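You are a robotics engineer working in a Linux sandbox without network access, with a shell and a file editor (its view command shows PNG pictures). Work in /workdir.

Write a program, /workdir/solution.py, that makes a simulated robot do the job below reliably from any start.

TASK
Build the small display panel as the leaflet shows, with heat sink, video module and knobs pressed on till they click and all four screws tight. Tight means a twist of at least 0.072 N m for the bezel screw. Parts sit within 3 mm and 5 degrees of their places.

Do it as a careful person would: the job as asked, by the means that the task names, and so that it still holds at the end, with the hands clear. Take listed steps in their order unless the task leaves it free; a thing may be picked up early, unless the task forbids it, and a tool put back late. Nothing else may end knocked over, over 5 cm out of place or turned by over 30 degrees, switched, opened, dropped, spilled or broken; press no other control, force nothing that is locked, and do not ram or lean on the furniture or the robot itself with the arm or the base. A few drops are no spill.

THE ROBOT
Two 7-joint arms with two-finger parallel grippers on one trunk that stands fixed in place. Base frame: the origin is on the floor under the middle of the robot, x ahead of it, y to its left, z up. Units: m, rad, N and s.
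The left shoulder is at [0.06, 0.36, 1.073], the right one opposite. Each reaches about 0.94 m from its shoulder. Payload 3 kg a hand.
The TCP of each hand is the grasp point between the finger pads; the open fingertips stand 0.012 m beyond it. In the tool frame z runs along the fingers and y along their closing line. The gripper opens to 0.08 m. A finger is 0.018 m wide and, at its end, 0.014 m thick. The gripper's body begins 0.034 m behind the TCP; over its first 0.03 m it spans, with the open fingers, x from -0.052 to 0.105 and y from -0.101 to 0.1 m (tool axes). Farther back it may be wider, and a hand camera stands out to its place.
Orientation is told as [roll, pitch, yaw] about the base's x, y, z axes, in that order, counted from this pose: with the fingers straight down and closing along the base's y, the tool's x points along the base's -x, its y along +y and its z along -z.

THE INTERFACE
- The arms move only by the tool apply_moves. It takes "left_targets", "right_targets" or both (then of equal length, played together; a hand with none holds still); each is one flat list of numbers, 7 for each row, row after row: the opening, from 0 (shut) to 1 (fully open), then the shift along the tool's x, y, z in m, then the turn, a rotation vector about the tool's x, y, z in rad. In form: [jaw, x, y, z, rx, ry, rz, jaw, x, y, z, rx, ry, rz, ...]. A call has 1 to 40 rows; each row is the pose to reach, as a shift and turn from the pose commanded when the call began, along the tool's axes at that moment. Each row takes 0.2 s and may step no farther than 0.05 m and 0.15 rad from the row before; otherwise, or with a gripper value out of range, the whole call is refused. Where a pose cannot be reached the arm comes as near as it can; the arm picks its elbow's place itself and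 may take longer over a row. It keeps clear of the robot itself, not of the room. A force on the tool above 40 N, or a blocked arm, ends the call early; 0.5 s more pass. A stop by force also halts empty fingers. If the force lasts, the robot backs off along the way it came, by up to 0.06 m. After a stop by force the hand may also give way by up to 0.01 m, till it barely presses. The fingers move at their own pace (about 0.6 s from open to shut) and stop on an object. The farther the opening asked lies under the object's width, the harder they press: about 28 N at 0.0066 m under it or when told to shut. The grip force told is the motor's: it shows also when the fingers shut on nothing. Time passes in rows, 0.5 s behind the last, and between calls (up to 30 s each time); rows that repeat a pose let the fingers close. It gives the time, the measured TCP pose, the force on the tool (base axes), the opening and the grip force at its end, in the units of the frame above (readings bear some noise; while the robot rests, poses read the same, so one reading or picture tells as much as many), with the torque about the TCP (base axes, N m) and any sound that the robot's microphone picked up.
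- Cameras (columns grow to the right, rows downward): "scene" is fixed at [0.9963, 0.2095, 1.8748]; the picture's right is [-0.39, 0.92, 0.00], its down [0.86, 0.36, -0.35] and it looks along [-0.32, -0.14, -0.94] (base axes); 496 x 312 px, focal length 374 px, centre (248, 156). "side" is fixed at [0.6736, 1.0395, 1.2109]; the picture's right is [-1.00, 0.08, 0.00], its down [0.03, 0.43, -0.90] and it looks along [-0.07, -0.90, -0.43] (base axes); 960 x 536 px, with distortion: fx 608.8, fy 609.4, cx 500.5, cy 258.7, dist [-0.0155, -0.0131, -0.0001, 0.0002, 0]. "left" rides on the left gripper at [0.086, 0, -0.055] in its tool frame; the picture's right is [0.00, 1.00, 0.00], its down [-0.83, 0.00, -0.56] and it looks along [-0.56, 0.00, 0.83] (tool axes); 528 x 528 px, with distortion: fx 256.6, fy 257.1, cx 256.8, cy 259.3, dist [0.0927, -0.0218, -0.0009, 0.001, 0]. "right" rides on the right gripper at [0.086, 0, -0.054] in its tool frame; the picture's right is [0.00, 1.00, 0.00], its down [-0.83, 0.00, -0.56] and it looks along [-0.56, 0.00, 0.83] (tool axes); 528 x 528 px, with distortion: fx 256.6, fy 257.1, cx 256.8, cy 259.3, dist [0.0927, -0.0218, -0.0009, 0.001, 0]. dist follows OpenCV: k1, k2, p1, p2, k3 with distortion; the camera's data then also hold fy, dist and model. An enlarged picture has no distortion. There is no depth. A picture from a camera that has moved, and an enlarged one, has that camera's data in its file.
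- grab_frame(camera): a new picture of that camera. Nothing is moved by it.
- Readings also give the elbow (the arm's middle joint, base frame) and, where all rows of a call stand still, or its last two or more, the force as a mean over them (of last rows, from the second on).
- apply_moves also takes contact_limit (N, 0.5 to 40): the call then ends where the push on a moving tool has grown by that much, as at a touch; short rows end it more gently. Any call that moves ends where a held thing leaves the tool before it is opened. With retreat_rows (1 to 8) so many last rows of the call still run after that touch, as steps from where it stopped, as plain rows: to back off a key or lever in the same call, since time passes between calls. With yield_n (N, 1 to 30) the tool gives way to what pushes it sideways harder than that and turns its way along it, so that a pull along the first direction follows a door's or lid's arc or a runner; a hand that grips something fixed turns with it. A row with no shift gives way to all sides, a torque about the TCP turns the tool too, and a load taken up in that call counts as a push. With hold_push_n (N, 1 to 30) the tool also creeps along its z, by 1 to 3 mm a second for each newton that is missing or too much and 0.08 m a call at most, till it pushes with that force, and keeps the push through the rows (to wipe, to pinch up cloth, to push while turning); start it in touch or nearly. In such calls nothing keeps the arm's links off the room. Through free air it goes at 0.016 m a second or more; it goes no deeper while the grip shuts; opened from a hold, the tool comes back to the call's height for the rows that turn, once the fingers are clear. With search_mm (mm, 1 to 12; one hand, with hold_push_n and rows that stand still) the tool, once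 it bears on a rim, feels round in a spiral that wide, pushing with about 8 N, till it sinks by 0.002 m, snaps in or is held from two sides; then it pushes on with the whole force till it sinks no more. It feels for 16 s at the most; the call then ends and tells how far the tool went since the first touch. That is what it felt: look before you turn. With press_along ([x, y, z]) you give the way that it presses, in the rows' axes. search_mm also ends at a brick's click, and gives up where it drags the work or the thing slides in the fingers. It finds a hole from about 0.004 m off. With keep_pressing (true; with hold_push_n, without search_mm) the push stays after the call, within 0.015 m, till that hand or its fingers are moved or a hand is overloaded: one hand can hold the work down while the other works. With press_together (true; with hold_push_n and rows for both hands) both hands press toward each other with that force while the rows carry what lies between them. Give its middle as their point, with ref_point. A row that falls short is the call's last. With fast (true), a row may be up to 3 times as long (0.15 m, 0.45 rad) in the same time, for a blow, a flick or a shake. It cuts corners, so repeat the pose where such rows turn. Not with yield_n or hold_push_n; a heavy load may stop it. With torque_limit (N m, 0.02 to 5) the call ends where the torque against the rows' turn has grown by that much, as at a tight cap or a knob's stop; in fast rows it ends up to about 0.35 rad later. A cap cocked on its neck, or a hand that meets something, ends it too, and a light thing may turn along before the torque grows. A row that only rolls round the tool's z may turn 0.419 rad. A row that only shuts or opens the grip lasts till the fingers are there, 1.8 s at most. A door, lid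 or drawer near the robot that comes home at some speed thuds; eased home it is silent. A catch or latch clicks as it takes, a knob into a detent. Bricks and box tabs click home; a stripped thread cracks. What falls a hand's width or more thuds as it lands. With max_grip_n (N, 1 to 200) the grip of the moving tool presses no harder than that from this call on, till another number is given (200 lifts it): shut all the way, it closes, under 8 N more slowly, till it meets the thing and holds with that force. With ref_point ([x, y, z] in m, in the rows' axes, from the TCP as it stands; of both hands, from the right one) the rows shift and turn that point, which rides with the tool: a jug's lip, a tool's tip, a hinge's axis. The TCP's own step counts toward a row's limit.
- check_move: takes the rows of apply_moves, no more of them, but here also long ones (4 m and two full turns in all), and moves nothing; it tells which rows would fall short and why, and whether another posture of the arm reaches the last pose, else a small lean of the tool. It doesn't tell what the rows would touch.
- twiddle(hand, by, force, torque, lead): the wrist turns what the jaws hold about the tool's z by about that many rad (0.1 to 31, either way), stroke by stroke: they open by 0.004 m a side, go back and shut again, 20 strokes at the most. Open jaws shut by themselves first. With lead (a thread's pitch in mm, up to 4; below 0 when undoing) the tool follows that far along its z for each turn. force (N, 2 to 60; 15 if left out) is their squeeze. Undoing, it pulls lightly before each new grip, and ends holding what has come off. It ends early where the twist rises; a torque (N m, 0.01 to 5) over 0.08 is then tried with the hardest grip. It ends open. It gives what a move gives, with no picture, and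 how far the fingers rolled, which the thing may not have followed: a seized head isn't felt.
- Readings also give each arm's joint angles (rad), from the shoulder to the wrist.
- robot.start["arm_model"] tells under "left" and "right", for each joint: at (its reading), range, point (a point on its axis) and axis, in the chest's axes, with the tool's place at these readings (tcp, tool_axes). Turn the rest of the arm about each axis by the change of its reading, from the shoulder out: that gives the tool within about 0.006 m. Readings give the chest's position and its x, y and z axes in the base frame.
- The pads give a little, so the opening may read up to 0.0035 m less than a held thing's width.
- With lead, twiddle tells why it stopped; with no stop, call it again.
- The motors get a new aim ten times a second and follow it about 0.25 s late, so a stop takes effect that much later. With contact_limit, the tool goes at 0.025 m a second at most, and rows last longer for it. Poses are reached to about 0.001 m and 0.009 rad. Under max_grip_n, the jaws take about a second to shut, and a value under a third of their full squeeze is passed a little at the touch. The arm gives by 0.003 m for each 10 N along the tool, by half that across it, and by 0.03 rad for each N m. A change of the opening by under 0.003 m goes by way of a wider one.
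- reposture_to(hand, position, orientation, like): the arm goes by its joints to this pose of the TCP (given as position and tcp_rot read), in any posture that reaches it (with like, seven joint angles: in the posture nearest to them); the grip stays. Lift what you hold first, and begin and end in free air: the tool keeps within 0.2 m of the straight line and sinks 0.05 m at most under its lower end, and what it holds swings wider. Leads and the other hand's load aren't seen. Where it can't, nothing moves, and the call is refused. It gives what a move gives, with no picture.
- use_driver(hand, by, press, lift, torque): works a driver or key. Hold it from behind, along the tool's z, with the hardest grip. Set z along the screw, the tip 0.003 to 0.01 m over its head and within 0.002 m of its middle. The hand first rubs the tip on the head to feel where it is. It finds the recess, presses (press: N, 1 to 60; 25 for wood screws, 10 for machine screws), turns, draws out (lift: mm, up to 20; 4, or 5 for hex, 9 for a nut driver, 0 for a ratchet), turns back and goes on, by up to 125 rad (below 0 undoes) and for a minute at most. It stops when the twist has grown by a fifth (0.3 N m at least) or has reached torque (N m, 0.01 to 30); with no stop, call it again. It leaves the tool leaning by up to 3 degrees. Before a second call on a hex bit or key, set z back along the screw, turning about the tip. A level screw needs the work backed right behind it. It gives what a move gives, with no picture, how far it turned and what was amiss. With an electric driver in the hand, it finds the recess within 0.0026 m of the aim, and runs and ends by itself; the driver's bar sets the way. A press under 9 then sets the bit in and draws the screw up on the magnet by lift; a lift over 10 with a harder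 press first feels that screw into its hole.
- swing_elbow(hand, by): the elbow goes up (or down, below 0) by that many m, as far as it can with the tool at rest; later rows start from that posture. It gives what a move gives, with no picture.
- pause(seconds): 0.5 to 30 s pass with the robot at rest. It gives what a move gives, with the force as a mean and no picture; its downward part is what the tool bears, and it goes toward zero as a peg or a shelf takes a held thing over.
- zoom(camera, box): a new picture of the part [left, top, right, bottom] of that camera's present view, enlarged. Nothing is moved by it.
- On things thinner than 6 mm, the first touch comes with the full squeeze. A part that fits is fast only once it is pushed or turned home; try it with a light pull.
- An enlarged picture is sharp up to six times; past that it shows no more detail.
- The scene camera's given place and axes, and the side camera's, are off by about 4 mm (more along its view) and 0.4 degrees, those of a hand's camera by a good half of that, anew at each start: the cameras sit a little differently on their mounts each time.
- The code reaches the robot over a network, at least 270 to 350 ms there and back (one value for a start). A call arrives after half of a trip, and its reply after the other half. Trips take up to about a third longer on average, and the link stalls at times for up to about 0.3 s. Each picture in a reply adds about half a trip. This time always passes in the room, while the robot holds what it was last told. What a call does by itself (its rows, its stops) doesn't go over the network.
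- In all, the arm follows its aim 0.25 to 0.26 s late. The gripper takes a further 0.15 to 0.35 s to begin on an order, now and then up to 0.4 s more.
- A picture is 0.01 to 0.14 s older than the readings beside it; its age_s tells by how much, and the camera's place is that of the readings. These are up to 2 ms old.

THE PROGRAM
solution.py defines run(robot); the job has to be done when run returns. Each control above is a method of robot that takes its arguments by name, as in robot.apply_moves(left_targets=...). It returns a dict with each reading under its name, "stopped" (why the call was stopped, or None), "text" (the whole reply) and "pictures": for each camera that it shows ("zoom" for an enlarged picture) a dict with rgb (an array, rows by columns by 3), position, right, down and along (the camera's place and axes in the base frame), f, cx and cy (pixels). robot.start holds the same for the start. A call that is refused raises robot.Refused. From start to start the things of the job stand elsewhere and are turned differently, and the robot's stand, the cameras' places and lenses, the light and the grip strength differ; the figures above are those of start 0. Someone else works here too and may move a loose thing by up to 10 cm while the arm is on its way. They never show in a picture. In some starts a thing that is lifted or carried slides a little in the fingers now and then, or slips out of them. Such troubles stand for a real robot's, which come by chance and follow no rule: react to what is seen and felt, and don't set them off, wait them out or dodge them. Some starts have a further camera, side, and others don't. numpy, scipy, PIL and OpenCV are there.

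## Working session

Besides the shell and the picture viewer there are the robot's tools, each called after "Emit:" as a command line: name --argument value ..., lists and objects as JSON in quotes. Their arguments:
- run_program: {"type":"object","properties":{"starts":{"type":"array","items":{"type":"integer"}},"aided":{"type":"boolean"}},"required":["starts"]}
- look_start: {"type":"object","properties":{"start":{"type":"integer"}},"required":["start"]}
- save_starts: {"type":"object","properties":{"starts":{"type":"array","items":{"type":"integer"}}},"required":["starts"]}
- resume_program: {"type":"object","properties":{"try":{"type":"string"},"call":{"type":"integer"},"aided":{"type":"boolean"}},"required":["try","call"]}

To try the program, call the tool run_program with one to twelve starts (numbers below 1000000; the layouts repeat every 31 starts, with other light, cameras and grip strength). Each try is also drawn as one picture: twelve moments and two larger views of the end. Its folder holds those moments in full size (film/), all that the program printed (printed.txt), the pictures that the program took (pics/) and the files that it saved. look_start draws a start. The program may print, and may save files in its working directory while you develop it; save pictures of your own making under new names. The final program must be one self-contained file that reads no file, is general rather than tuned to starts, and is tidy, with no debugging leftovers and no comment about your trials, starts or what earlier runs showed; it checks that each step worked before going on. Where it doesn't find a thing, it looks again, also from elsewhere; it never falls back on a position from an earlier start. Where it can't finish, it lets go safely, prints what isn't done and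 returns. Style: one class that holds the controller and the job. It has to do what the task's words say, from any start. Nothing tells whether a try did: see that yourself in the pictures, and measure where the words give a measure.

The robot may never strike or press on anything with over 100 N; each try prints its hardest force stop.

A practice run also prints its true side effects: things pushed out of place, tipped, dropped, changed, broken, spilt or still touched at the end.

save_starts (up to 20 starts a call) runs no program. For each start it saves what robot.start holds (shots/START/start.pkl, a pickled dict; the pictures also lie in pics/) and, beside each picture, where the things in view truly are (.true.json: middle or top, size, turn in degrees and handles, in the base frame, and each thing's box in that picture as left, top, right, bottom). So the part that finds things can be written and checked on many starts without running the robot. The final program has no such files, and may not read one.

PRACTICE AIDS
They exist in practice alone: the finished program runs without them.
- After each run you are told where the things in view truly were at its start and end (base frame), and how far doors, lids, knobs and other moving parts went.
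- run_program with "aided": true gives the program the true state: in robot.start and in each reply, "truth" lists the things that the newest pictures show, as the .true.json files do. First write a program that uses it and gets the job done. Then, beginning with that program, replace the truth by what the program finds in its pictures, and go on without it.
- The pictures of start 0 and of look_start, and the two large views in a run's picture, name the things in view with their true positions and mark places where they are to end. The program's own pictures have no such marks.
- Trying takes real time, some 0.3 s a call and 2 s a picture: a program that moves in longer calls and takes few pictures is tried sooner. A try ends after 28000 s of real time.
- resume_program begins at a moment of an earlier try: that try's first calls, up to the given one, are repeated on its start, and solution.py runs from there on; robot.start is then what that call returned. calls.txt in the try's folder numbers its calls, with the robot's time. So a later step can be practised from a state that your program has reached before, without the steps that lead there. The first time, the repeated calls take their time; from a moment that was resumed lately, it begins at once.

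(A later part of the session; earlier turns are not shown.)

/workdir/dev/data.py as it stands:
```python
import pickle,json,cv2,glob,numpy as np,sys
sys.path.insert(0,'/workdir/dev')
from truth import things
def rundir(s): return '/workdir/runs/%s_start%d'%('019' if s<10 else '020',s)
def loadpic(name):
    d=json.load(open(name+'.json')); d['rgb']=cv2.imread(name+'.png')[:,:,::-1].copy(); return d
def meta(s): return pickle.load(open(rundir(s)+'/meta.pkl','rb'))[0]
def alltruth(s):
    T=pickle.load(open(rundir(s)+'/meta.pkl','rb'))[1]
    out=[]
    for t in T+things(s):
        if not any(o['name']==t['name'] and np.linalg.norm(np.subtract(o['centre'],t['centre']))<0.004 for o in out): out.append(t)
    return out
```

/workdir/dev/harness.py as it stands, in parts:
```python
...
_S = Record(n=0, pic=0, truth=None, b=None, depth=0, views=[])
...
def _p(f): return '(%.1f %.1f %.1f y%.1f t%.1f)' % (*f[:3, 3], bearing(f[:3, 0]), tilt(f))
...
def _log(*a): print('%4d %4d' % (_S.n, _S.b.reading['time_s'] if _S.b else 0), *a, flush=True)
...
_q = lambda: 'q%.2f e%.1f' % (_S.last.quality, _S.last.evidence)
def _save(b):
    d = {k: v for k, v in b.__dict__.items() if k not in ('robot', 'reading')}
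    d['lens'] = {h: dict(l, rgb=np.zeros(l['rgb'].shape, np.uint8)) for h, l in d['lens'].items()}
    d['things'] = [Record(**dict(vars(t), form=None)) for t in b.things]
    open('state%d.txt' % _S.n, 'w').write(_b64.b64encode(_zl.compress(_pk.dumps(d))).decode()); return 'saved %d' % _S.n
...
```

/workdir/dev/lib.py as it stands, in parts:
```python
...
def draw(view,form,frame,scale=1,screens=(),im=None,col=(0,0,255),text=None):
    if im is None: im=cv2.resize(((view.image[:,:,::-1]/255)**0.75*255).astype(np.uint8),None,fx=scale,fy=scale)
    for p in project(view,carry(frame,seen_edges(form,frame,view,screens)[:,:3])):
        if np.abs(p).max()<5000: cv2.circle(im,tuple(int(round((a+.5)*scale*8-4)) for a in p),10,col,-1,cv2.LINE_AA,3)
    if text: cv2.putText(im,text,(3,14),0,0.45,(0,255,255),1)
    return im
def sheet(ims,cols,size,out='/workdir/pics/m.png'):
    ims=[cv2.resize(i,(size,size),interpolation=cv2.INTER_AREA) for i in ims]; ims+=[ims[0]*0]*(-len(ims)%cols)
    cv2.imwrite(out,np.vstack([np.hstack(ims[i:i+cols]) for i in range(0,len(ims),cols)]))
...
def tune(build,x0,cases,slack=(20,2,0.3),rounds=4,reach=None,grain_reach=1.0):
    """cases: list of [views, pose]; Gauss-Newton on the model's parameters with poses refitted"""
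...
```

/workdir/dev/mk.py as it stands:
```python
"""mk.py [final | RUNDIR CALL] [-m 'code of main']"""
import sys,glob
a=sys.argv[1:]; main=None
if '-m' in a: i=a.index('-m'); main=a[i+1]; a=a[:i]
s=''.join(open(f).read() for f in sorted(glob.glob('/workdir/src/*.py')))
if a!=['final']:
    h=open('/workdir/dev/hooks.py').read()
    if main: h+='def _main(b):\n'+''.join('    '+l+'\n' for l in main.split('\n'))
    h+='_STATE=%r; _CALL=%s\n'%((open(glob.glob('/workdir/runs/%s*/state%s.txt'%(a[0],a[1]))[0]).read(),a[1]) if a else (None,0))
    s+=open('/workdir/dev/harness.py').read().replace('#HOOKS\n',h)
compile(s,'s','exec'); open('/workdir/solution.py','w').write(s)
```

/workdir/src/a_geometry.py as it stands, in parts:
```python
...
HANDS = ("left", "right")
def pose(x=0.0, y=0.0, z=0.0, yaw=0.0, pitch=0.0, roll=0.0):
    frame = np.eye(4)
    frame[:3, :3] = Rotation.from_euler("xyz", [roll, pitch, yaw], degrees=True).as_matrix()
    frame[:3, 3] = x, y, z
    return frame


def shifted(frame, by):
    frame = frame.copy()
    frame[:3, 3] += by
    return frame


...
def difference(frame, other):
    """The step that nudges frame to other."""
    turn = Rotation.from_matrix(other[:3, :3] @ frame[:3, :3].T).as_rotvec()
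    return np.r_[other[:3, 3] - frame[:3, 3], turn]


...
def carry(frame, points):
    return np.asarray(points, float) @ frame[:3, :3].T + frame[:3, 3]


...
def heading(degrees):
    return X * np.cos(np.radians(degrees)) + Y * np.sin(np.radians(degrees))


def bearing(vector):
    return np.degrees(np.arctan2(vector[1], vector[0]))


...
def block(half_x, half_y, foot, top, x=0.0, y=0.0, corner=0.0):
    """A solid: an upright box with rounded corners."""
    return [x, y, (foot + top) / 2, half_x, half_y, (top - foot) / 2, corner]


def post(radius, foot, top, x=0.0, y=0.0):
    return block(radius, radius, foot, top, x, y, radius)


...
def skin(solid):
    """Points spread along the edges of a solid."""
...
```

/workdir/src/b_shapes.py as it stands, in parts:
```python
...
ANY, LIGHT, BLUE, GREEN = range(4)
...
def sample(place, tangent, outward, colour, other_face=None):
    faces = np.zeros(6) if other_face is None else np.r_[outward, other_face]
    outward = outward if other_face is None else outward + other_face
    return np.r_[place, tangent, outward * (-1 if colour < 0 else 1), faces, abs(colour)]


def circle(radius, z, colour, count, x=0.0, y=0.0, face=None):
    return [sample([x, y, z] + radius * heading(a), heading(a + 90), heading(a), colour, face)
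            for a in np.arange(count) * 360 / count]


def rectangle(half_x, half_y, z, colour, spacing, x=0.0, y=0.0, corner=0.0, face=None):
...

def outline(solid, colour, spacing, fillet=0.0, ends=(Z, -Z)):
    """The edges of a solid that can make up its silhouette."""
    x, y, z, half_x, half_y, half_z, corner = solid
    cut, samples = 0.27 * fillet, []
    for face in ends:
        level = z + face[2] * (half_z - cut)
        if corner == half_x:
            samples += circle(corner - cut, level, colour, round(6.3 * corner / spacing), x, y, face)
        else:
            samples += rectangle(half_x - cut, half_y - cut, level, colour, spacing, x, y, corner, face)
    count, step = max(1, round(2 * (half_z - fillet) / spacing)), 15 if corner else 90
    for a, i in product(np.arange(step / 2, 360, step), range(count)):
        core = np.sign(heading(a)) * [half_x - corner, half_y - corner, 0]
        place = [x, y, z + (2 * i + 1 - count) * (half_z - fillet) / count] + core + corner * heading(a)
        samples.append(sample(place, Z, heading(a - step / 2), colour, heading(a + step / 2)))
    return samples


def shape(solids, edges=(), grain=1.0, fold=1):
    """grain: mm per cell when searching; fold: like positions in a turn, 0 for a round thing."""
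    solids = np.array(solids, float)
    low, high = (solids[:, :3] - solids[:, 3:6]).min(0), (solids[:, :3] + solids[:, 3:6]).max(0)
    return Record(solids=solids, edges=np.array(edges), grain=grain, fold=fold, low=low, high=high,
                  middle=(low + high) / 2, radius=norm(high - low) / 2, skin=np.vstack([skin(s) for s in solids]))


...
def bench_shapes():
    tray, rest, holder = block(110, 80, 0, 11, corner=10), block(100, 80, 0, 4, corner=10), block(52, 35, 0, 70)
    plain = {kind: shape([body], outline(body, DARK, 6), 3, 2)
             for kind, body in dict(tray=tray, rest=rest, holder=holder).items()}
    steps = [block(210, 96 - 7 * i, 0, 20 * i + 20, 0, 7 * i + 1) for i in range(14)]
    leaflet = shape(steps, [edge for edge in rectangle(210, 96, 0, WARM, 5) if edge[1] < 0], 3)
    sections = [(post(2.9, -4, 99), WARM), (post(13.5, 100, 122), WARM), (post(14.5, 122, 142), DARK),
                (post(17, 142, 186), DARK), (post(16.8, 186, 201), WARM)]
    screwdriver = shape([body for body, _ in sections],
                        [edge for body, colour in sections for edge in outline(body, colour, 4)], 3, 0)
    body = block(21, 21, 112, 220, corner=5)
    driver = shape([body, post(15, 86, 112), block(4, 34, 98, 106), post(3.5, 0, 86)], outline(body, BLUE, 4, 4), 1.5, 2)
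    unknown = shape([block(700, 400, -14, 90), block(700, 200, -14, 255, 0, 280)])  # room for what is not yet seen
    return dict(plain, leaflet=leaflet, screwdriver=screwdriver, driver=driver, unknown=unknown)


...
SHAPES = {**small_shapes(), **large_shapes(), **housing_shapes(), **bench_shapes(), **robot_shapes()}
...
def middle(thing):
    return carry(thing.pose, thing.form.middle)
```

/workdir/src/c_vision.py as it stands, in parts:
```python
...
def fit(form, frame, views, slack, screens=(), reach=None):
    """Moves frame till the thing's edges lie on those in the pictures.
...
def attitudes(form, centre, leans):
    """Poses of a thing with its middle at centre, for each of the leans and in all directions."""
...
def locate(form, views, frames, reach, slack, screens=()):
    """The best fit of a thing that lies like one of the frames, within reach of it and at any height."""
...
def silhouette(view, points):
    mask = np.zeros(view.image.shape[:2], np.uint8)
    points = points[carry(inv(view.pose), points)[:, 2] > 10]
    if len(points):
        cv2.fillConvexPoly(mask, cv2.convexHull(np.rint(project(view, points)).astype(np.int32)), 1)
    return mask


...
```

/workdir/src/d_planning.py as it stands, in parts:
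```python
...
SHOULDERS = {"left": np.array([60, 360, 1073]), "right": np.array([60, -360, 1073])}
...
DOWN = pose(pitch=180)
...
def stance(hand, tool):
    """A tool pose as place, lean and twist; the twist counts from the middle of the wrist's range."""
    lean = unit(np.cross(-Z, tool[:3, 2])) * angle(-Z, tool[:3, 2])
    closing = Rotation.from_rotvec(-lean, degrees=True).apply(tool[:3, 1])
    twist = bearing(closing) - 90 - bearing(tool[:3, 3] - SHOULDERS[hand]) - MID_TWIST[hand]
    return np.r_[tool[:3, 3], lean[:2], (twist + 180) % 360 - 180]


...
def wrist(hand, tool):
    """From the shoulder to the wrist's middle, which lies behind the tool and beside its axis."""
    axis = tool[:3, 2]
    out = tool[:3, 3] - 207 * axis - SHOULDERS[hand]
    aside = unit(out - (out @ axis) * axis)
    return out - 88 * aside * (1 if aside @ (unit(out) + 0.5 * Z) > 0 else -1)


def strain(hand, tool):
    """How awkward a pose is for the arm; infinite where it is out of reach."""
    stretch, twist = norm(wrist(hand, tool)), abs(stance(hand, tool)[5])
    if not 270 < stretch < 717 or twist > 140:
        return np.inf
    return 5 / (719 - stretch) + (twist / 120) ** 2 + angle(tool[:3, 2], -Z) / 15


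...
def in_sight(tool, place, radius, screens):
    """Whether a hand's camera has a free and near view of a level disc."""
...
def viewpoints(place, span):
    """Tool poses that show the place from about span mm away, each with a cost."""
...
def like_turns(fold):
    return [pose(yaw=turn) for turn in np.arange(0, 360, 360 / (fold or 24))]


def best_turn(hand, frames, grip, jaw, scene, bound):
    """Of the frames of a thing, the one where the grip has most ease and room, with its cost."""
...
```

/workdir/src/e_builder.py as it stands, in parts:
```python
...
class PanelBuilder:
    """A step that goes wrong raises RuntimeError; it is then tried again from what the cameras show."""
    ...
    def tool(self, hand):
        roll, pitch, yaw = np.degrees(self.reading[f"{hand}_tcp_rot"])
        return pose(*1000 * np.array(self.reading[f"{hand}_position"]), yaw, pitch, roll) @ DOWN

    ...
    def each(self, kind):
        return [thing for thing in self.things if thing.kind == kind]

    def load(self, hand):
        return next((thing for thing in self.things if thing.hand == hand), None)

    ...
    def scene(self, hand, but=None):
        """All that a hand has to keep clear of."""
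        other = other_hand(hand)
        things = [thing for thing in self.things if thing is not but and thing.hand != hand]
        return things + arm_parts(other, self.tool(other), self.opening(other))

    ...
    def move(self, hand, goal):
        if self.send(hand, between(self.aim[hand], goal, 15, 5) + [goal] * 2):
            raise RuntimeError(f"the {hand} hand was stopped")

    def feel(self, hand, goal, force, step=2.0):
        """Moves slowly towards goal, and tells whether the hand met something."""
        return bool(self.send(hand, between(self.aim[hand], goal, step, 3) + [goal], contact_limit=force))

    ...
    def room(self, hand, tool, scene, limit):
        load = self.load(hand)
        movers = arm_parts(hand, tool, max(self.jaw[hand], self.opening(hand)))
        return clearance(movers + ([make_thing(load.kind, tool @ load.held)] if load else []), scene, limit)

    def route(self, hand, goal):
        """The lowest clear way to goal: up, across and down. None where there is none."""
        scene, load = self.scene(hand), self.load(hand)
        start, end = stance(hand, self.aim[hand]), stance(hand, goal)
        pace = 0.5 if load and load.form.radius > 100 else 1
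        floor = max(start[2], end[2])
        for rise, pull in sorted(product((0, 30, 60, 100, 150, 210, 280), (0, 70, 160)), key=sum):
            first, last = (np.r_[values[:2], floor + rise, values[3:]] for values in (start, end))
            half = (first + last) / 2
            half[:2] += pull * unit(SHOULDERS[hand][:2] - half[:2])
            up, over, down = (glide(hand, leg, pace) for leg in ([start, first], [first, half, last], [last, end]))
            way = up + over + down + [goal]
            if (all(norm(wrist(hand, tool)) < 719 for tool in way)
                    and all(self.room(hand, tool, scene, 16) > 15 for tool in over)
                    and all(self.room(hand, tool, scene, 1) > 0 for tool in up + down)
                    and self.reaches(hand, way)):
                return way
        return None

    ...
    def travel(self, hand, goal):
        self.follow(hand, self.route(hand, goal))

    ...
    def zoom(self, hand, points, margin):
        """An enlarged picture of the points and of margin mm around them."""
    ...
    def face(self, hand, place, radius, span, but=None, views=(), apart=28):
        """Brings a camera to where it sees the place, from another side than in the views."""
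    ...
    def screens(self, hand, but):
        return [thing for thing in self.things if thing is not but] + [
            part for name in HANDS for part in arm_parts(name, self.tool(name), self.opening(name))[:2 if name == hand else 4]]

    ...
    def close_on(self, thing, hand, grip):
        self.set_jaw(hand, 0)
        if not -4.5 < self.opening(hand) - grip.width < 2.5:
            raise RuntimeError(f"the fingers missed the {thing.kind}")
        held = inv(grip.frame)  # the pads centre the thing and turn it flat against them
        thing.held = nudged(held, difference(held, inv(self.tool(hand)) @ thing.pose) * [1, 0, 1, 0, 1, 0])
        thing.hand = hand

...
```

View /workdir/pics/m.png

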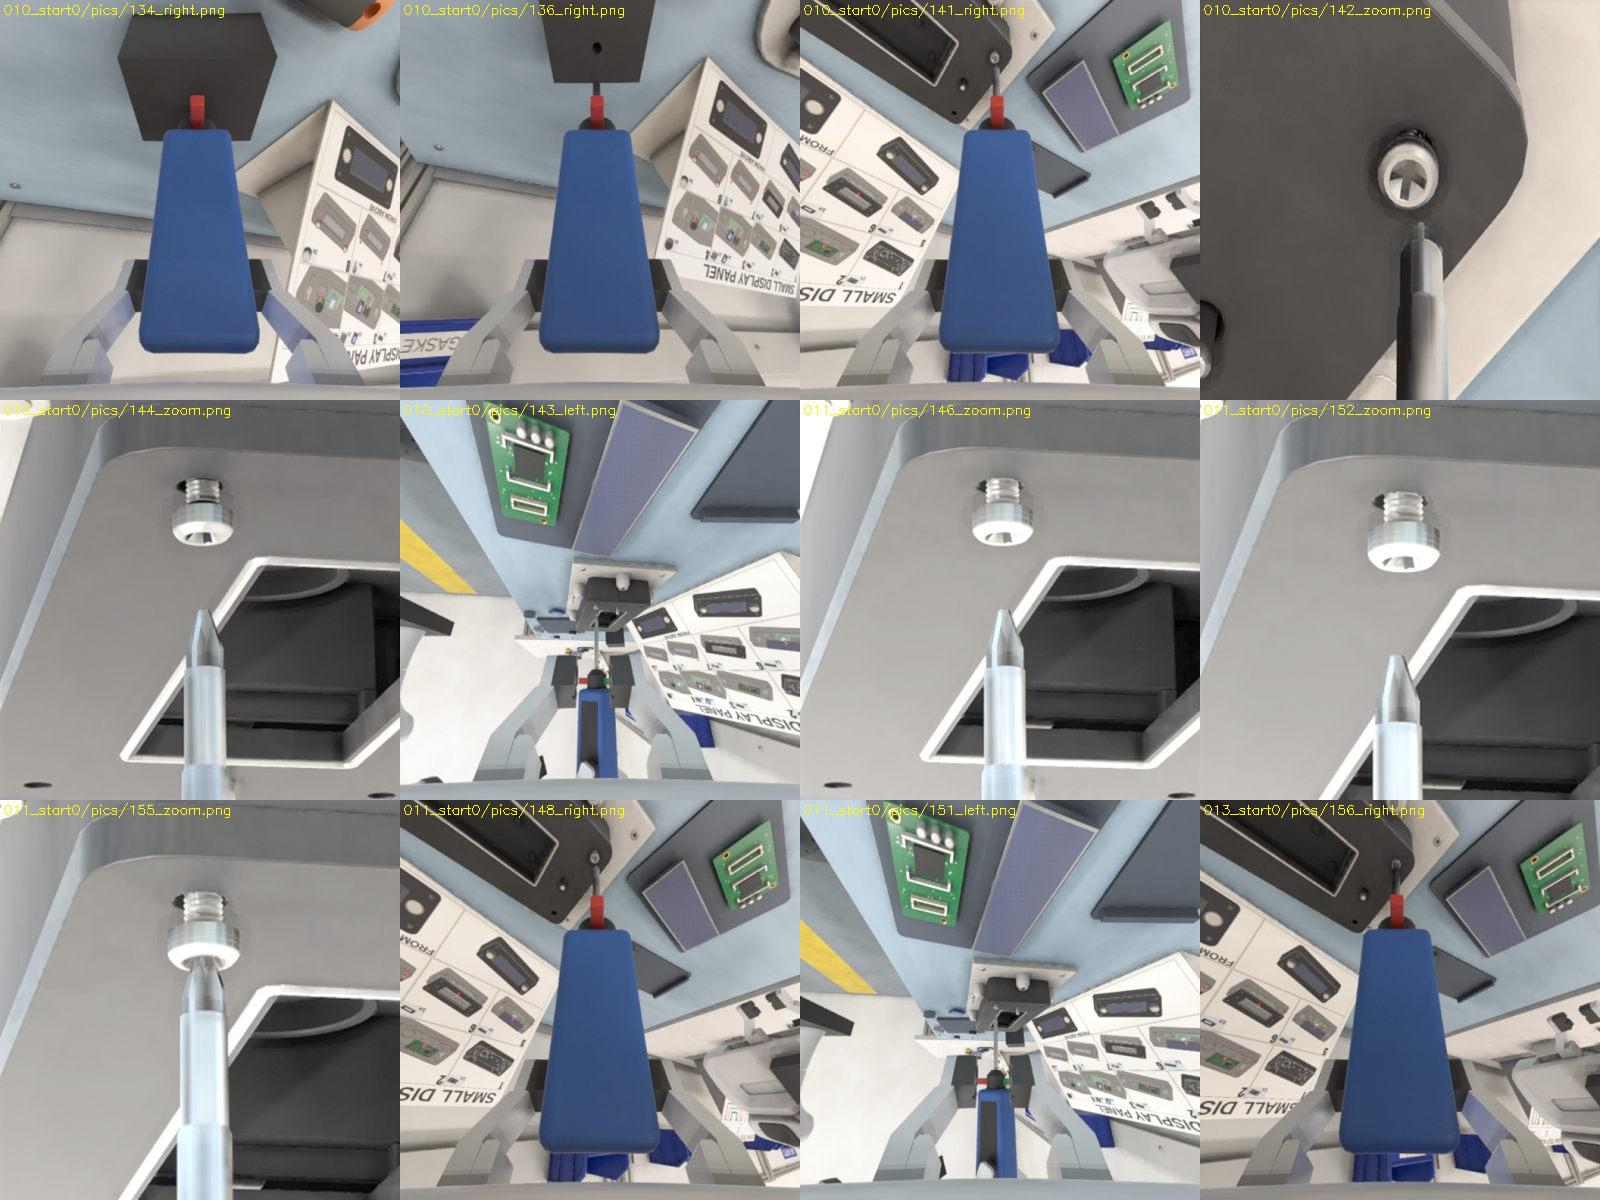

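```bash
cd /workdir; cat > /tmp/m.py <<'E'
V=[]
def keep(tag,v): V.append((tag,dict(vars(v),image=v.image.astype(np.uint8)),b.tool('right'),[t for t in _S.truth or [] if 'electric' in t['name'] or 'screw' in t['name']])); _pk.dump(V,open('views.pkl','wb'))
d=b.each('driver')[0]; _log(_p(d.pose))
vs=[]
for i in range(3):
    b.face('right',carry(d.pose,[0,0,190]),0,240,d,vs,35); vs.append(b.zoom('right',carry(d.pose,d.form.skin[d.form.skin[:,2]>64]),12)); keep('stand',vs[-1])
f=locate(d.form,vs,attitudes(d.form,middle(d),[0]),14,(20,20,0.1),b.screens('right',d)); _log(_q(),_p(f.pose),_S.truth and [t for t in _S.truth if 'electric' in t['name']])
d.pose=pose(831,-341,746,-75)
g=Record(width=42,frame=pose(0,0,200,90,-25)@DOWN)
b.jaw['right']=60
b.travel('right',shifted(d.pose@g.frame,45*Z)); b.feel('right',d.pose@g.frame,4,4); b.close_on(d,'right',g); _log(_save(b))
keep('held0',b.zoom('right',carry(d.pose,d.form.skin),8))
b.move('right',shifted(b.aim['right'],85*Z)); _log(_save(b))
for s in b.each('screw')[:2]:
    top=carry(s.pose,[0,0,15.7])
    c,fr=best_turn('right',[pose(*top+10*Z)@t for t in like_turns(0)],inv(d.held),42,b.scene('right'),30)
    b.travel('right',fr@inv(d.held)); _log(_save(b))
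    keep('own',b.zoom('right',carry(d.pose,d.form.skin),8)); keep('owntip',b.zoom('right',top+10*Z,20))
    vs=[]
    for i in range(2):
        b.face('left',top+3*Z,5,170,s,vs,35); vs.append(b.zoom('left',top+10*Z,20)); keep('tip',vs[-1]); keep('side',b.zoom('left',carry(d.pose,d.form.skin),8))
E
python3 dev/mk.py 023_start2 366 -m "$(cat /tmp/m.py)"; sed -n 364,368p runs/023_start2/calls.txt | cut -c1-200
```

```text
364 636.1 s check_move
365 639.7 s apply_moves
366 640.0 s zoom
367 641.4 s check_move
368 645.6 s apply_moves
```

Emit:
resume_program --try "023_start2" --call 366 --aided true

```text
start 2: the program ran to its end; ended at 642 s after 1 calls; force stops 0; side effects: none; picture: runs/024_start2/film.png
truly, at the start (base frame, m): main board middle [0.56, 0.25, 0.758], turned -96.0 degrees; round speaker middle [0.511, -0.254, 0.747], turned 87.0 degrees; display module middle [0.639, 0.242, 0.758], turned -96.0 degrees; panel bezel middle [0.803, 0.295, 0.762], turned -100.0 degrees; heat sink middle [0.577, -0.22, 0.746], turned -115.0 degrees; video module middle [0.512, -0.546, 0.747], turned -161.0 degrees; bezel screw middle [0.52, -0.069, 0.748], turned 70.0 degrees; bezel screw middle [0.536, -0.148, 0.748], turned 48.0 degrees; bezel screw middle [0.592, -0.093, 0.748], turned 96.0 degrees; bezel screw middle [0.481, -0.385, 0.748], turned 177.0 degrees; control knob middle [0.666, -0.299, 0.76], turned -18.0 degrees; control knob middle [0.716, -0.531, 0.749], turned -173.0 degrees; display rest middle [0.599, 0.246, 0.746], turned -96.0 degrees; bezel rest middle [0.803, 0.295, 0.749], turned -100.0 degrees; small parts board middle [0.605, -0.39, 0.745], turned -90.0 degrees; electric cross screwdriver middle [0.831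, -0.341, 0.899], turned -75.0 degrees
truly, at the end (base frame, m): main board middle [0.695, -0.039, 0.768], turned -90.0 degrees; round speaker middle [0.695, -0.112, 0.765], turned 93.0 degrees; display module middle [0.695, -0.061, 0.789], turned -90.0 degrees; panel bezel middle [0.695, -0.061, 0.797], turned -90.0 degrees; heat sink middle [0.695, -0.021, 0.774], turned -90.0 degrees; video module middle [0.695, -0.062, 0.772], turned -90.0 degrees; bezel screw middle [0.654, 0.049, 0.801], turned 64.0 degrees; bezel screw middle [0.736, -0.17, 0.801], turned 66.0 degrees; bezel screw middle [0.652, -0.169, 0.801], turned 146.0 degrees; bezel screw middle [0.738, 0.048, 0.801], turned -148.0 degrees; control knob middle [0.666, -0.299, 0.76], turned -18.0 degrees; control knob middle [0.716, -0.531, 0.749], turned -173.0 degrees; panel housing middle [0.695, -0.06, 0.784], turned -90.0 degrees; display rest middle [0.599, 0.246, 0.746], turned -96.0 degrees; bezel rest middle [0.803, 0.295, 0.749], turned -100.0 degrees; leaflet middle [1.028, -0.01, 0.873], turned -83.0 degrees
truly, parts that move: way bar (green end pushed in: it drives in; red: o slides from -5 (shut) to 5 (open) mm: 5 at the start, 5 to 5 on the way, 5 at the end; electric cross screwdriver shaft turns from 0 (shut) to 360 (open) degrees: 0 at the start, 0 to 0 on the way, 0 at the end
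 367  641 (832.1 -340.5 746.0 y105.4 t0.0)
Traceback (most recent call last):
  File "solution.py", line 1203, in run
    try: _main(b)
         ~~~~~^^^
  File "solution.py", line 1178, in _main
    b.face('right',carry(d.pose,[0,0,190]),0,240,d,vs,35); vs.append(b.zoom('right',carry(d.pose,d.form.skin[d.form.skin[:,2]>64]),12)); keep('stand',vs[-1])
    ~~~~~~^^^^^^^^^^^^^^^^^^^^^^^^^^^^^^^^^^^^^^^^^^^^^^^
  File "solution.py", line 861, in face
    raise RuntimeError(f"the {hand} camera finds no view")
RuntimeError: the right camera finds no view

 367  641 END pictures 0 real 5 cpu 5
```

```bash
cd /workdir; cat >> dev/lib.py <<'E'

import base64,zlib
class Fake:
    def check_move(s,**k): return dict(text='ok')
def setpose(b,h,T,w=None):
    b.aim[h]=T; r=Rotation.from_matrix((T@inv(DOWN))[:3,:3]).as_euler('xyz')
    b.reading.update({h+'_position':T[:3,3]/1e3,h+'_tcp_rot':r,h+'_gripper_width':(b.jaw[h] if w is None else w)/1e3})
def load_state(run,call):
    b=PanelBuilder.__new__(PanelBuilder); b.__dict__.update(pickle.loads(zlib.decompress(base64.b64decode(open('/workdir/runs/%s/state%s.txt'%(run,call)).read()))))
    for t in b.things: t.form=SHAPES[t.kind]
    b.reading={}; b.robot=Fake()
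    for h in HANDS: setpose(b,h,b.aim[h])
    return b
E
cd dev; python3 -c "
from lib import *
b=load_state('023_start2',366); d=b.each('driver')[0]; place=carry(d.pose,[0,0,190]); sc=b.scene('right')
print(stance('right',b.aim['right']),b.room('right',b.aim['right'],sc,30))
o=[t for c,t in viewpoints(place,240) if strain('right',t)<99]; print(len(o))
print(sum(in_sight(t,place,0,[]) for t in o), sum(in_sight(t,place,0,[x for x in sc if x is not d]) for t in o))
print([round(b.room('right',t,sc,25)) for t in o if in_sight(t,place,0,[])])
print([ (x.kind,x is d) for x in sc])
"
```

```text
[715.23  68.1  894.88  -0.01  -0.07  61.74] 30.0
135
98 98
[25, 25, 25, 25, 25, 25, 25, 25, 25, 25, 25, 25, 25, 25, 25, 25, 25, 25, 25, 25, 25, 25, 25, 25, 25, 25, 25, 25, 25, 25, 25, 25, 25, 25, 25, 25, 25, 25, 25, 25, 25, 25, 25, 25, 25, 25, 25, 25, 25, 25, 25, 25, 25, 25, 25, 25, 25, 25, 25, 25, 25, 25, 25, 25, 25, 25, 25, 25, 25, 25, 25, 25, 25, 25, 25, 25, 25, 25, 25, 25, 25, 25, 25, 25, 25, 25, 25, 25, 25, 25, 25, 25, 25, 25, 25, 25, 25, 25]
[('housing', False), ('nest', False), ('leaflet', False), ('holder', False), ('driver', True), ('tray', False), ('screwdriver', False), ('rest', False), ('board', False), ('display', False), ('bezel', False), ('video', False), ('knob', False), ('screw', False), ('knob', False), ('speaker', False), ('sink', False), ('screw', False), ('screw', False), ('screw', False), ('finger', False), ('finger', False), ('palm', False), ('forearm', False)]
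```

```bash
cd /workdir/dev; cat ../runs/024_start2/calls.txt | tail -3; python3 -c "
from lib import *
b=load_state('023_start2',366); d=b.each('driver')[0]; place=carry(d.pose,[0,0,190]); sc=b.scene('right')
b.follow=lambda h,w: print(len(w),stance(h,w[-1]))
b.face('right',place,0,240,d,[],35)
"; grep -n "def _main" -A6 ../solution.py | cut -c1-200; sed -n 838,861p ../solution.py
```

```text
365 639.7 s apply_moves
366 640.0 s zoom
367 641.4 s pause
1171:def _main(b): b.build()
1172:def _main(b):
1173-    V=[]
1174-    def keep(tag,v): V.append((tag,dict(vars(v),image=v.image.astype(np.uint8)),b.tool('right'),[t for t in _S.truth or [] if 'electric' in t['name'] or 'screw' in t['name']])); _pk.dump(V,open('
1175-    d=b.each('driver')[0]; _log(_p(d.pose))
1176-    vs=[]
1177-    for i in range(3):
1178-        b.face('right',carry(d.pose,[0,0,190]),0,240,d,vs,35); vs.append(b.zoom('right',carry(d.pose,d.form.skin[d.form.skin[:,2]>64]),12)); keep('stand',vs[-1])
        return self.picture(hand, [*corner, *(corner + size)])

    def face(self, hand, place, radius, span, but=None, views=(), apart=28):
        """Brings a camera to where it sees the place, from another side than in the views."""
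        scene = self.scene(hand)
        screens = [thing for thing in scene if thing is not but]
        now = stance(hand, self.aim[hand])

        def suits(tool):
            sight = carry(tool, EYE) - place
            return (all(angle(sight, view.pose[:3, 3] - place) > apart for view in views)
                    and in_sight(tool, place, radius, screens))

        def effort(cost, tool):
            return cost + strain(hand, tool) + norm((stance(hand, tool) - now) / [300, 300, 300, 90, 90, 120])

        if suits(self.aim[hand]) and 0.6 < norm(carry(self.aim[hand], EYE) - place) / span < 1.7:
            return
        options = sorted(((effort(*option), option[1]) for option in viewpoints(place, span)), key=lambda pair: pair[0])
        for cost, tool in options:
            if cost < np.inf and suits(tool) and self.room(hand, tool, scene, 25) > 24:
                if way := self.route(hand, tool):
                    return self.follow(hand, way)
        raise RuntimeError(f"the {hand} camera finds no view")Traceback (most recent call last):
  File "<string>", line 5, in <module>
    b.face('right',place,0,240,d,[],35)
    ~~~~~~^^^^^^^^^^^^^^^^^^^^^^^^^^^^^
  File "all", line 861, in face
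RuntimeError: the right camera finds no view
```

```bash
cd /workdir/dev; python3 -c "
from lib import *
b=load_state('023_start2',366); d=b.each('driver')[0]; place=carry(d.pose,[0,0,190]); sc=b.scene('right')
print(norm(wrist('right',b.aim['right'])))
for z in range(0,300,30): print(z,norm(wrist('right',shifted(b.aim['right'],z*Z))))
"
```

```text
695.0879079857393
0 695.0879079857393
30 696.9756071491986
60 700.1448378519027
90 704.5783071149893
120 710.2523408057722
150 717.137493274368
180 725.1992697020135
210 734.3989223641063
240 744.6942818630597
270 756.0405872612131
```

```bash
cd /workdir; python3 - <<'E'
p='src/e_builder.py'; s=open(p).read()
a=s.index("        floor = max(start[2], end[2])"); b=s.index("            up, over, down")
s=s[:a]+'''        for rise, pull in sorted(product((0, 30, 60, 100, 150, 210, 280, 360), (0, 70, 160)), key=sum):
            first, last = start.copy(), end.copy()
            first[2], last[2] = np.maximum([start[2], end[2]], min(start[2], end[2]) + rise)
            half = (first + last) / 2
            half[:3] += pull * (heading(bearing(SHOULDERS[hand] - half[:3])) + 0.5 * Z)
'''+s[b:]
open(p,'w').write(s)
E
python3 dev/mk.py 023_start2 366 -m "$(cat /tmp/m.py)"
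```

```text
(no output)
```

Emit:
resume_program --try "023_start2" --call 366 --aided true

```text
start 2: the program ran to its end; ended at 712 s after 44 calls; force stops 0; side effects: dp drivers power is still touched; picture: runs/025_start2/film.png
truly, at the start (base frame, m): main board middle [0.56, 0.25, 0.758], turned -96.0 degrees; round speaker middle [0.511, -0.254, 0.747], turned 87.0 degrees; display module middle [0.639, 0.242, 0.758], turned -96.0 degrees; panel bezel middle [0.803, 0.295, 0.762], turned -100.0 degrees; heat sink middle [0.577, -0.22, 0.746], turned -115.0 degrees; video module middle [0.512, -0.546, 0.747], turned -161.0 degrees; bezel screw middle [0.52, -0.069, 0.748], turned 70.0 degrees; bezel screw middle [0.536, -0.148, 0.748], turned 48.0 degrees; bezel screw middle [0.592, -0.093, 0.748], turned 96.0 degrees; bezel screw middle [0.481, -0.385, 0.748], turned 177.0 degrees; control knob middle [0.666, -0.299, 0.76], turned -18.0 degrees; control knob middle [0.716, -0.531, 0.749], turned -173.0 degrees; display rest middle [0.599, 0.246, 0.746], turned -96.0 degrees; bezel rest middle [0.803, 0.295, 0.749], turned -100.0 degrees; small parts board middle [0.605, -0.39, 0.745], turned -90.0 degrees; electric cross screwdriver middle [0.831, -0.341, 0.899], turned -75.0 degrees
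truly, at the end (base frame, m): display module middle [0.695, -0.061, 0.789], turned -90.0 degrees; panel bezel middle [0.695, -0.061, 0.797], turned -90.0 degrees; bezel screw middle [0.654, 0.049, 0.801], turned 64.0 degrees; bezel screw middle [0.736, -0.17, 0.801], turned 66.0 degrees; bezel screw middle [0.652, -0.169, 0.801], turned 146.0 degrees; bezel screw middle [0.738, 0.048, 0.801], turned -148.0 degrees; control knob middle [0.666, -0.299, 0.76], turned -18.0 degrees; control knob middle [0.716, -0.531, 0.749], turned -173.0 degrees; electric cross screwdriver middle [0.737, -0.171, 0.973], turned -30.0 degrees; way bar (green end pushed in: it drives in; red: o middle [0.734, -0.175, 0.923], slid to 0.005 (shut -0.005, open 0.005); electric cross screwdriver shaft middle [0.736, -0.17, 0.869], turned to -0.0 degrees (shut 0.0, open 360.0); panel housing middle [0.695, -0.06, 0.784], turned -90.0 degrees; cross screwdriver middle [0.736, -0.338, 0.755], turned -89.0 degrees; tool block middle [0.831, -0.34, 0.775], turned -75.0 degrees; small parts board middle [0.605, -0.39, 0.745], turned -90.0 degrees; leaflet middle [1.028, -0.01, 0.873], turned -83.0 degrees
truly, parts that move: way bar (green end pushed in: it drives in; red: o slides from -5 (shut) to 5 (open) mm: 5 at the start, 5 to 5 on the way, 5 at the end; electric cross screwdriver shaft turns from 0 (shut) to 360 (open) degrees: 0 at the start, 0 to 0 on the way, -0 at the end
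 367  641 (832.1 -340.5 746.0 y105.4 t0.0)
 377  658 q0.56 e2.3 (831.1 -340.5 744.5 y15.3 t0.2) [{'name': 'electric cross screwdriver', 'centre': [0.831, -0.341, 0.899], 'size': [0.042, 0.042, 0.134], 'yaw': -75.0, 'tilt': 0, 'foot_top_z': [0.832, 0.966]}]
 381  666    .mv right 4 z 946.0 F [0.3 0.6 0.5] w 60.2   
 382  671 close_on w 41.8 hover q0.56 e2.3 [0.08 0.49 -1.54|-0.2 -0.1 90.3] off [1.03 0.97 -0.37|-0.1 0.2 0.1] cpu 0
 382  671 saved 382
 384  674 saved 384
 387  683 saved 387
 400  701 saved 400
 410  711 END pictures 16 real 100 cpu 2
```

```bash
cd /workdir/dev; cat > t8.py <<'E'
from lib import *
V=pickle.load(open('../runs/025_start2/views.pkl','rb'))
held=load_state('025_start2',382).each('driver')[0].held
ims=[]
for tag,v,T,tr in V:
    v=Record(**v); v.image=v.image.astype(np.float32)
    P=pose(831,-341,746,-75) if tag=='stand' else T@held
    ims.append(draw(v,SHAPES['driver'],P,text=tag+str(v.image.shape)))
sheet(ims[:12],4,440)
E
python3 t8.py
```

```text
(no output)
```

View /workdir/pics/m.png

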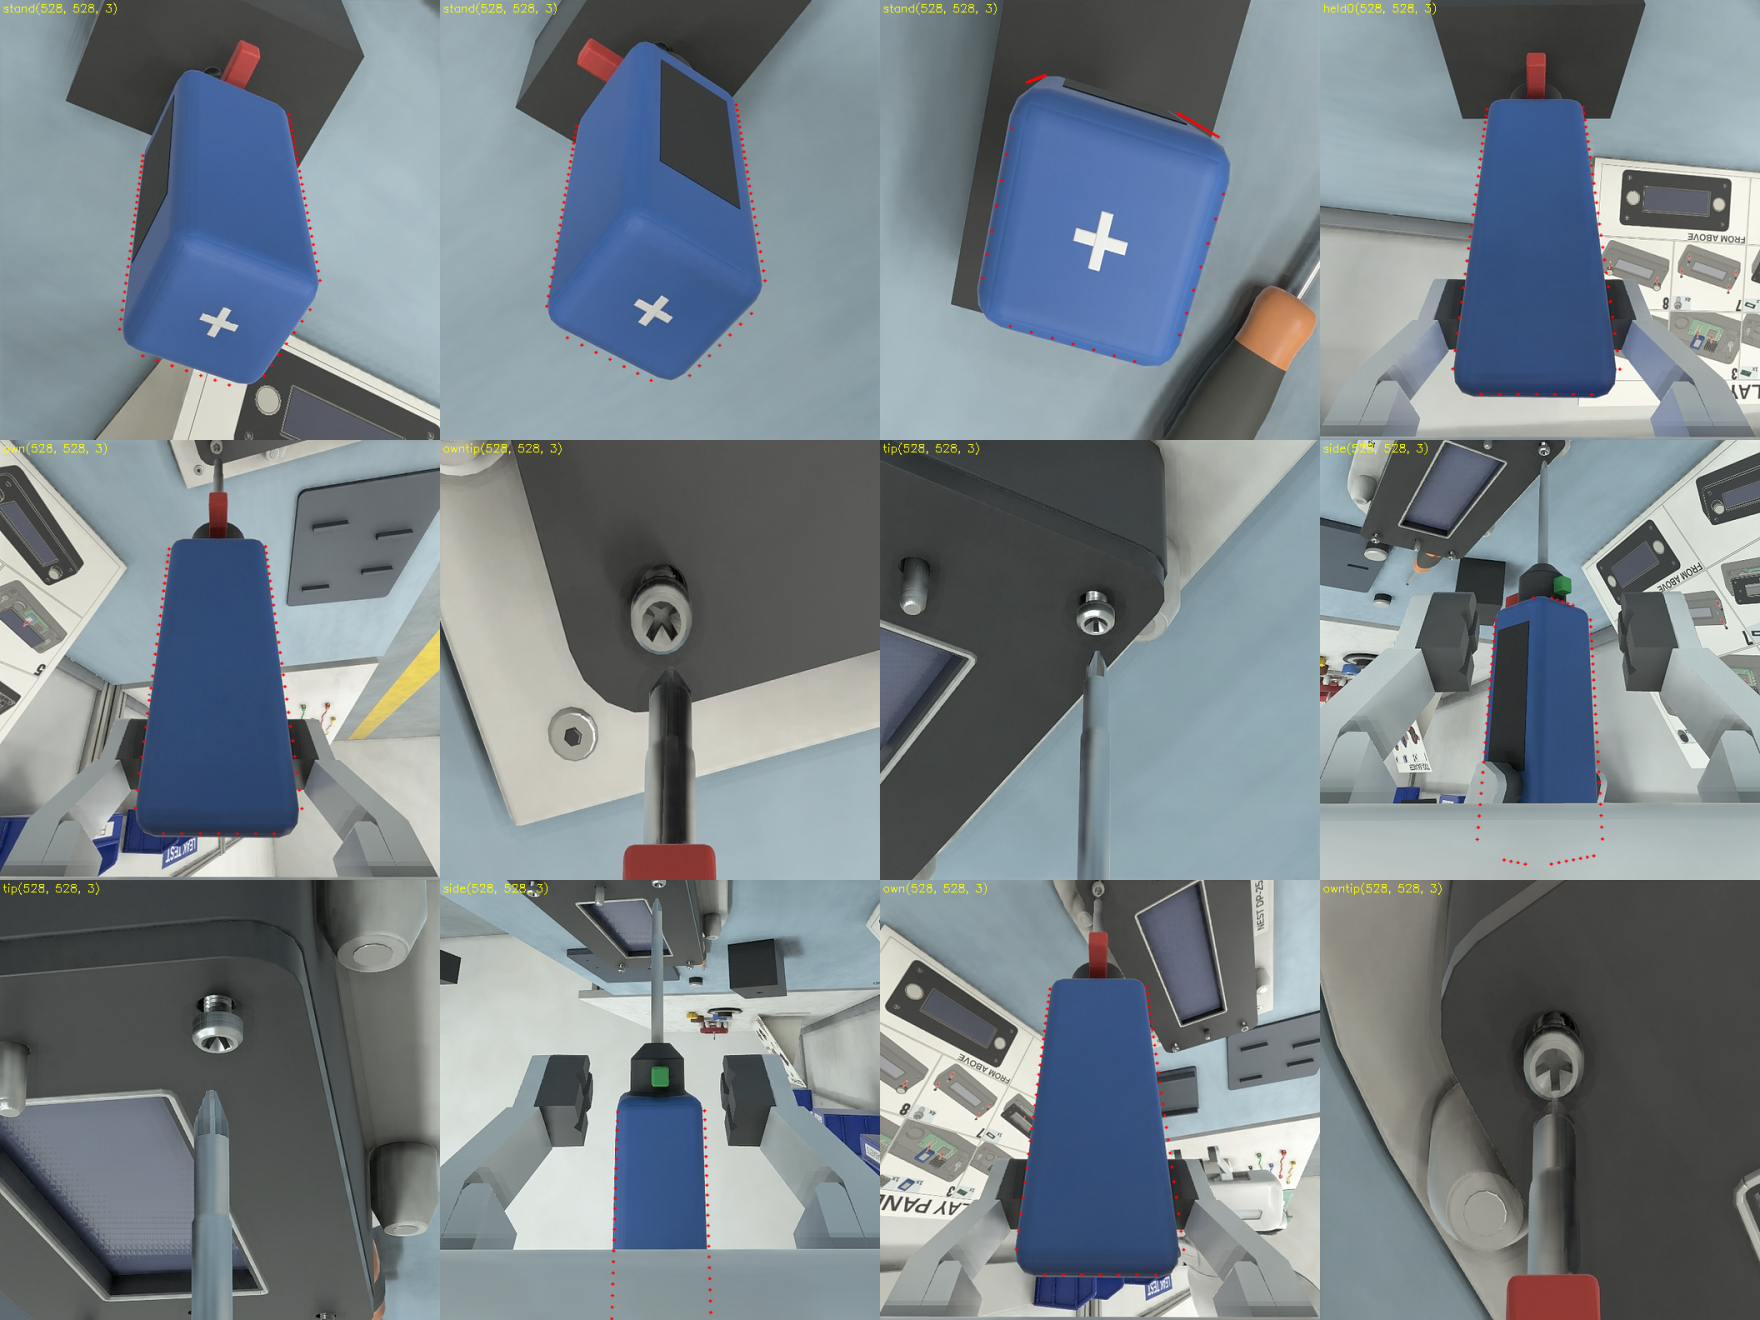

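```bash
cd /workdir; python3 - <<'E'
p='src/b_shapes.py'; s=open(p).read()
a=s.index("def outline("); b=s.index("def shape(")
s=s[:a]+'''def outline(solid, colour, spacing, ends=(Z, -Z)):
    """The edges of a solid that can make up its silhouette."""
    x, y, z, half_x, half_y, half_z, corner = solid
    samples = []
    for face in ends:
        level = z + face[2] * half_z
        if corner == half_x:
            samples += circle(corner, level, colour, round(6.3 * corner / spacing), x, y, face)
        else:
            samples += rectangle(half_x, half_y, level, colour, spacing, x, y, corner, face)
    count, step = max(1, round(2 * half_z / spacing)), 15 if corner else 90
    for a, i in product(np.arange(step / 2, 360, step), range(count)):
        core = np.sign(heading(a)) * [half_x - corner, half_y - corner, 0]
        place = [x, y, z + (2 * i + 1 - count) * half_z / count] + core + corner * heading(a)
        samples.append(sample(place, Z, heading(a - step / 2), colour, heading(a + step / 2)))
    return samples


def rounded_outline(solid, colour, spacing):
    """The same for a solid whose level edges are rounded like its upright ones."""
    samples, corner = [], solid[6]
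    for turn in range(3):
        half_x, half_y, half_z = np.roll(solid[3:6], turn)
        for edge in outline([0, 0, 0, half_x, half_y, half_z - corner, corner], colour, spacing, ends=()):
            place, *directions = np.roll(edge[:15].reshape(5, 3), -turn, 1)
            samples.append(np.r_[place + solid[:3], np.ravel(directions), edge[15]])
    return samples


'''+s[b:]
open(p,'w').write(s)
E
sed -i 's/outline(body, BLUE, 4, 4)/rounded_outline(body, BLUE, 4)/' src/b_shapes.py
cd dev; cat > t8.py <<'E'
from lib import *
V=pickle.load(open('../runs/025_start2/views.pkl','rb'))
held=load_state('025_start2',382).each('driver')[0].held
W=[]
for tag,v,T,tr in V:
    v=Record(**v); v.image=v.image.astype(np.float32); W.append((tag,v,T,tr))
def build(x):
    hx,hy,foot,c,arm,w,top=x
    body=block(hx,hy,foot,top,corner=c)
    cross=[e for half in ((arm,w),(w,arm)) for e in rectangle(*half,top,LIGHT,1.4) if norm(e[:2])>2.2]
    return shape([block(21,21,118,213,corner=8),block(18.5,18.5,113.5,217.5,corner=7),block(13,13,86,219.8,corner=7),block(4, 34, 98, 106), post(3.5, 0, 86)],rounded_outline(body,BLUE,4)+cross,1.5,2)
cases=[[[w[1] for w in W[:4]],pose(831,-340.6,746,-75)]]+[[[W[i][1]],W[i][2]@held] for i in (4,10)]
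x=tune(build,[21,21,111,7,5.5,1.2,220],cases[:1],slack=(20,0.02,0.3),rounds=5,grain_reach=2); print(x)
F=build(x); ims=[]
r=fit(F,cases[0][1],cases[0][0][:3],(20,20,3)); print(r.quality,difference(pose(831,-340.6,746,-75),r.pose)*[1,1,1,57,57,57])
for v in cases[0][0][:3]: ims.append(draw(v,F,r.pose))
for i in (3,4,10):
    tag,v,T,tr=W[i]; r=fit(F,T@held,[v],(5,5,5)); print(r.quality,difference(held,inv(T)@r.pose)*[1,1,1,57,57,57],'tip',r.pose[:3,3],carry(r.pose,[0,0,153]),carry(r.pose,[0,0,49]),[t['centre'] for t in tr if 'elec' in t['name']]); ims.append(draw(v,F,r.pose))
    if i>3:
        B=shape([post(3.5,0,80)],outline(post(2.9,8,19),ANY,1.5,ends=())+outline(post(3.3,19,40),ANY,2,ends=())+circle(.5,-0.5,ANY,4)); B.solids*=0
        for j in (1,2,4): ims.append(draw(W[i+j][1],B,r.pose))
sheet(ims[:12],4,440)
E
python3 t8.py
```

```text
  q [0.71 0.71] [ 21.   21.  111.    7.    5.5   1.2 220. ]
  q [0.75 0.75] [ 20.99  21.06 111.53   6.76   5.07   1.13 220.  ]
  q [0.76 0.76] [ 21.    21.07 111.68   6.73   5.02   1.12 220.  ]
  q [0.76 0.76] [ 21.02  21.08 111.82   6.74   5.01   1.12 220.01]
  q [0.76 0.76] [ 21.02  21.08 111.9    6.73   5.01   1.12 220.02]
[ 21.02  21.07 111.96   6.73   5.01   1.11 220.02]
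0.8485732119986946 [ 1.19 -0.72  0.04 -0.17 -0.4  -0.43]
0.8906724215287228 [-0.71  1.47  0.35 -0.68  0.02 -0.37] tip [ 831.63 -340.32  745.98] [ 831.93 -341.21  898.98] [ 831.73 -340.6   794.98] [[0.831, -0.341, 0.899]]
0.8607208782648883 [-1.13  1.42  0.5  -0.71 -0.16 -0.5 ] tip [737.06  50.69 819.04] [738.22  49.46 972.03] [737.43  50.3  868.04] [[0.738, 0.048, 0.972], [0.737, 0.05, 0.868]]
0.8898069748679768 [-1.54  1.09  1.34 -0.72 -0.43 -0.5 ] tip [ 736.56 -169.26  819.44] [ 737.32 -170.31  972.44] [ 736.81 -169.59  868.44] [[0.737, -0.171, 0.973], [0.736, -0.17, 0.869]]
```

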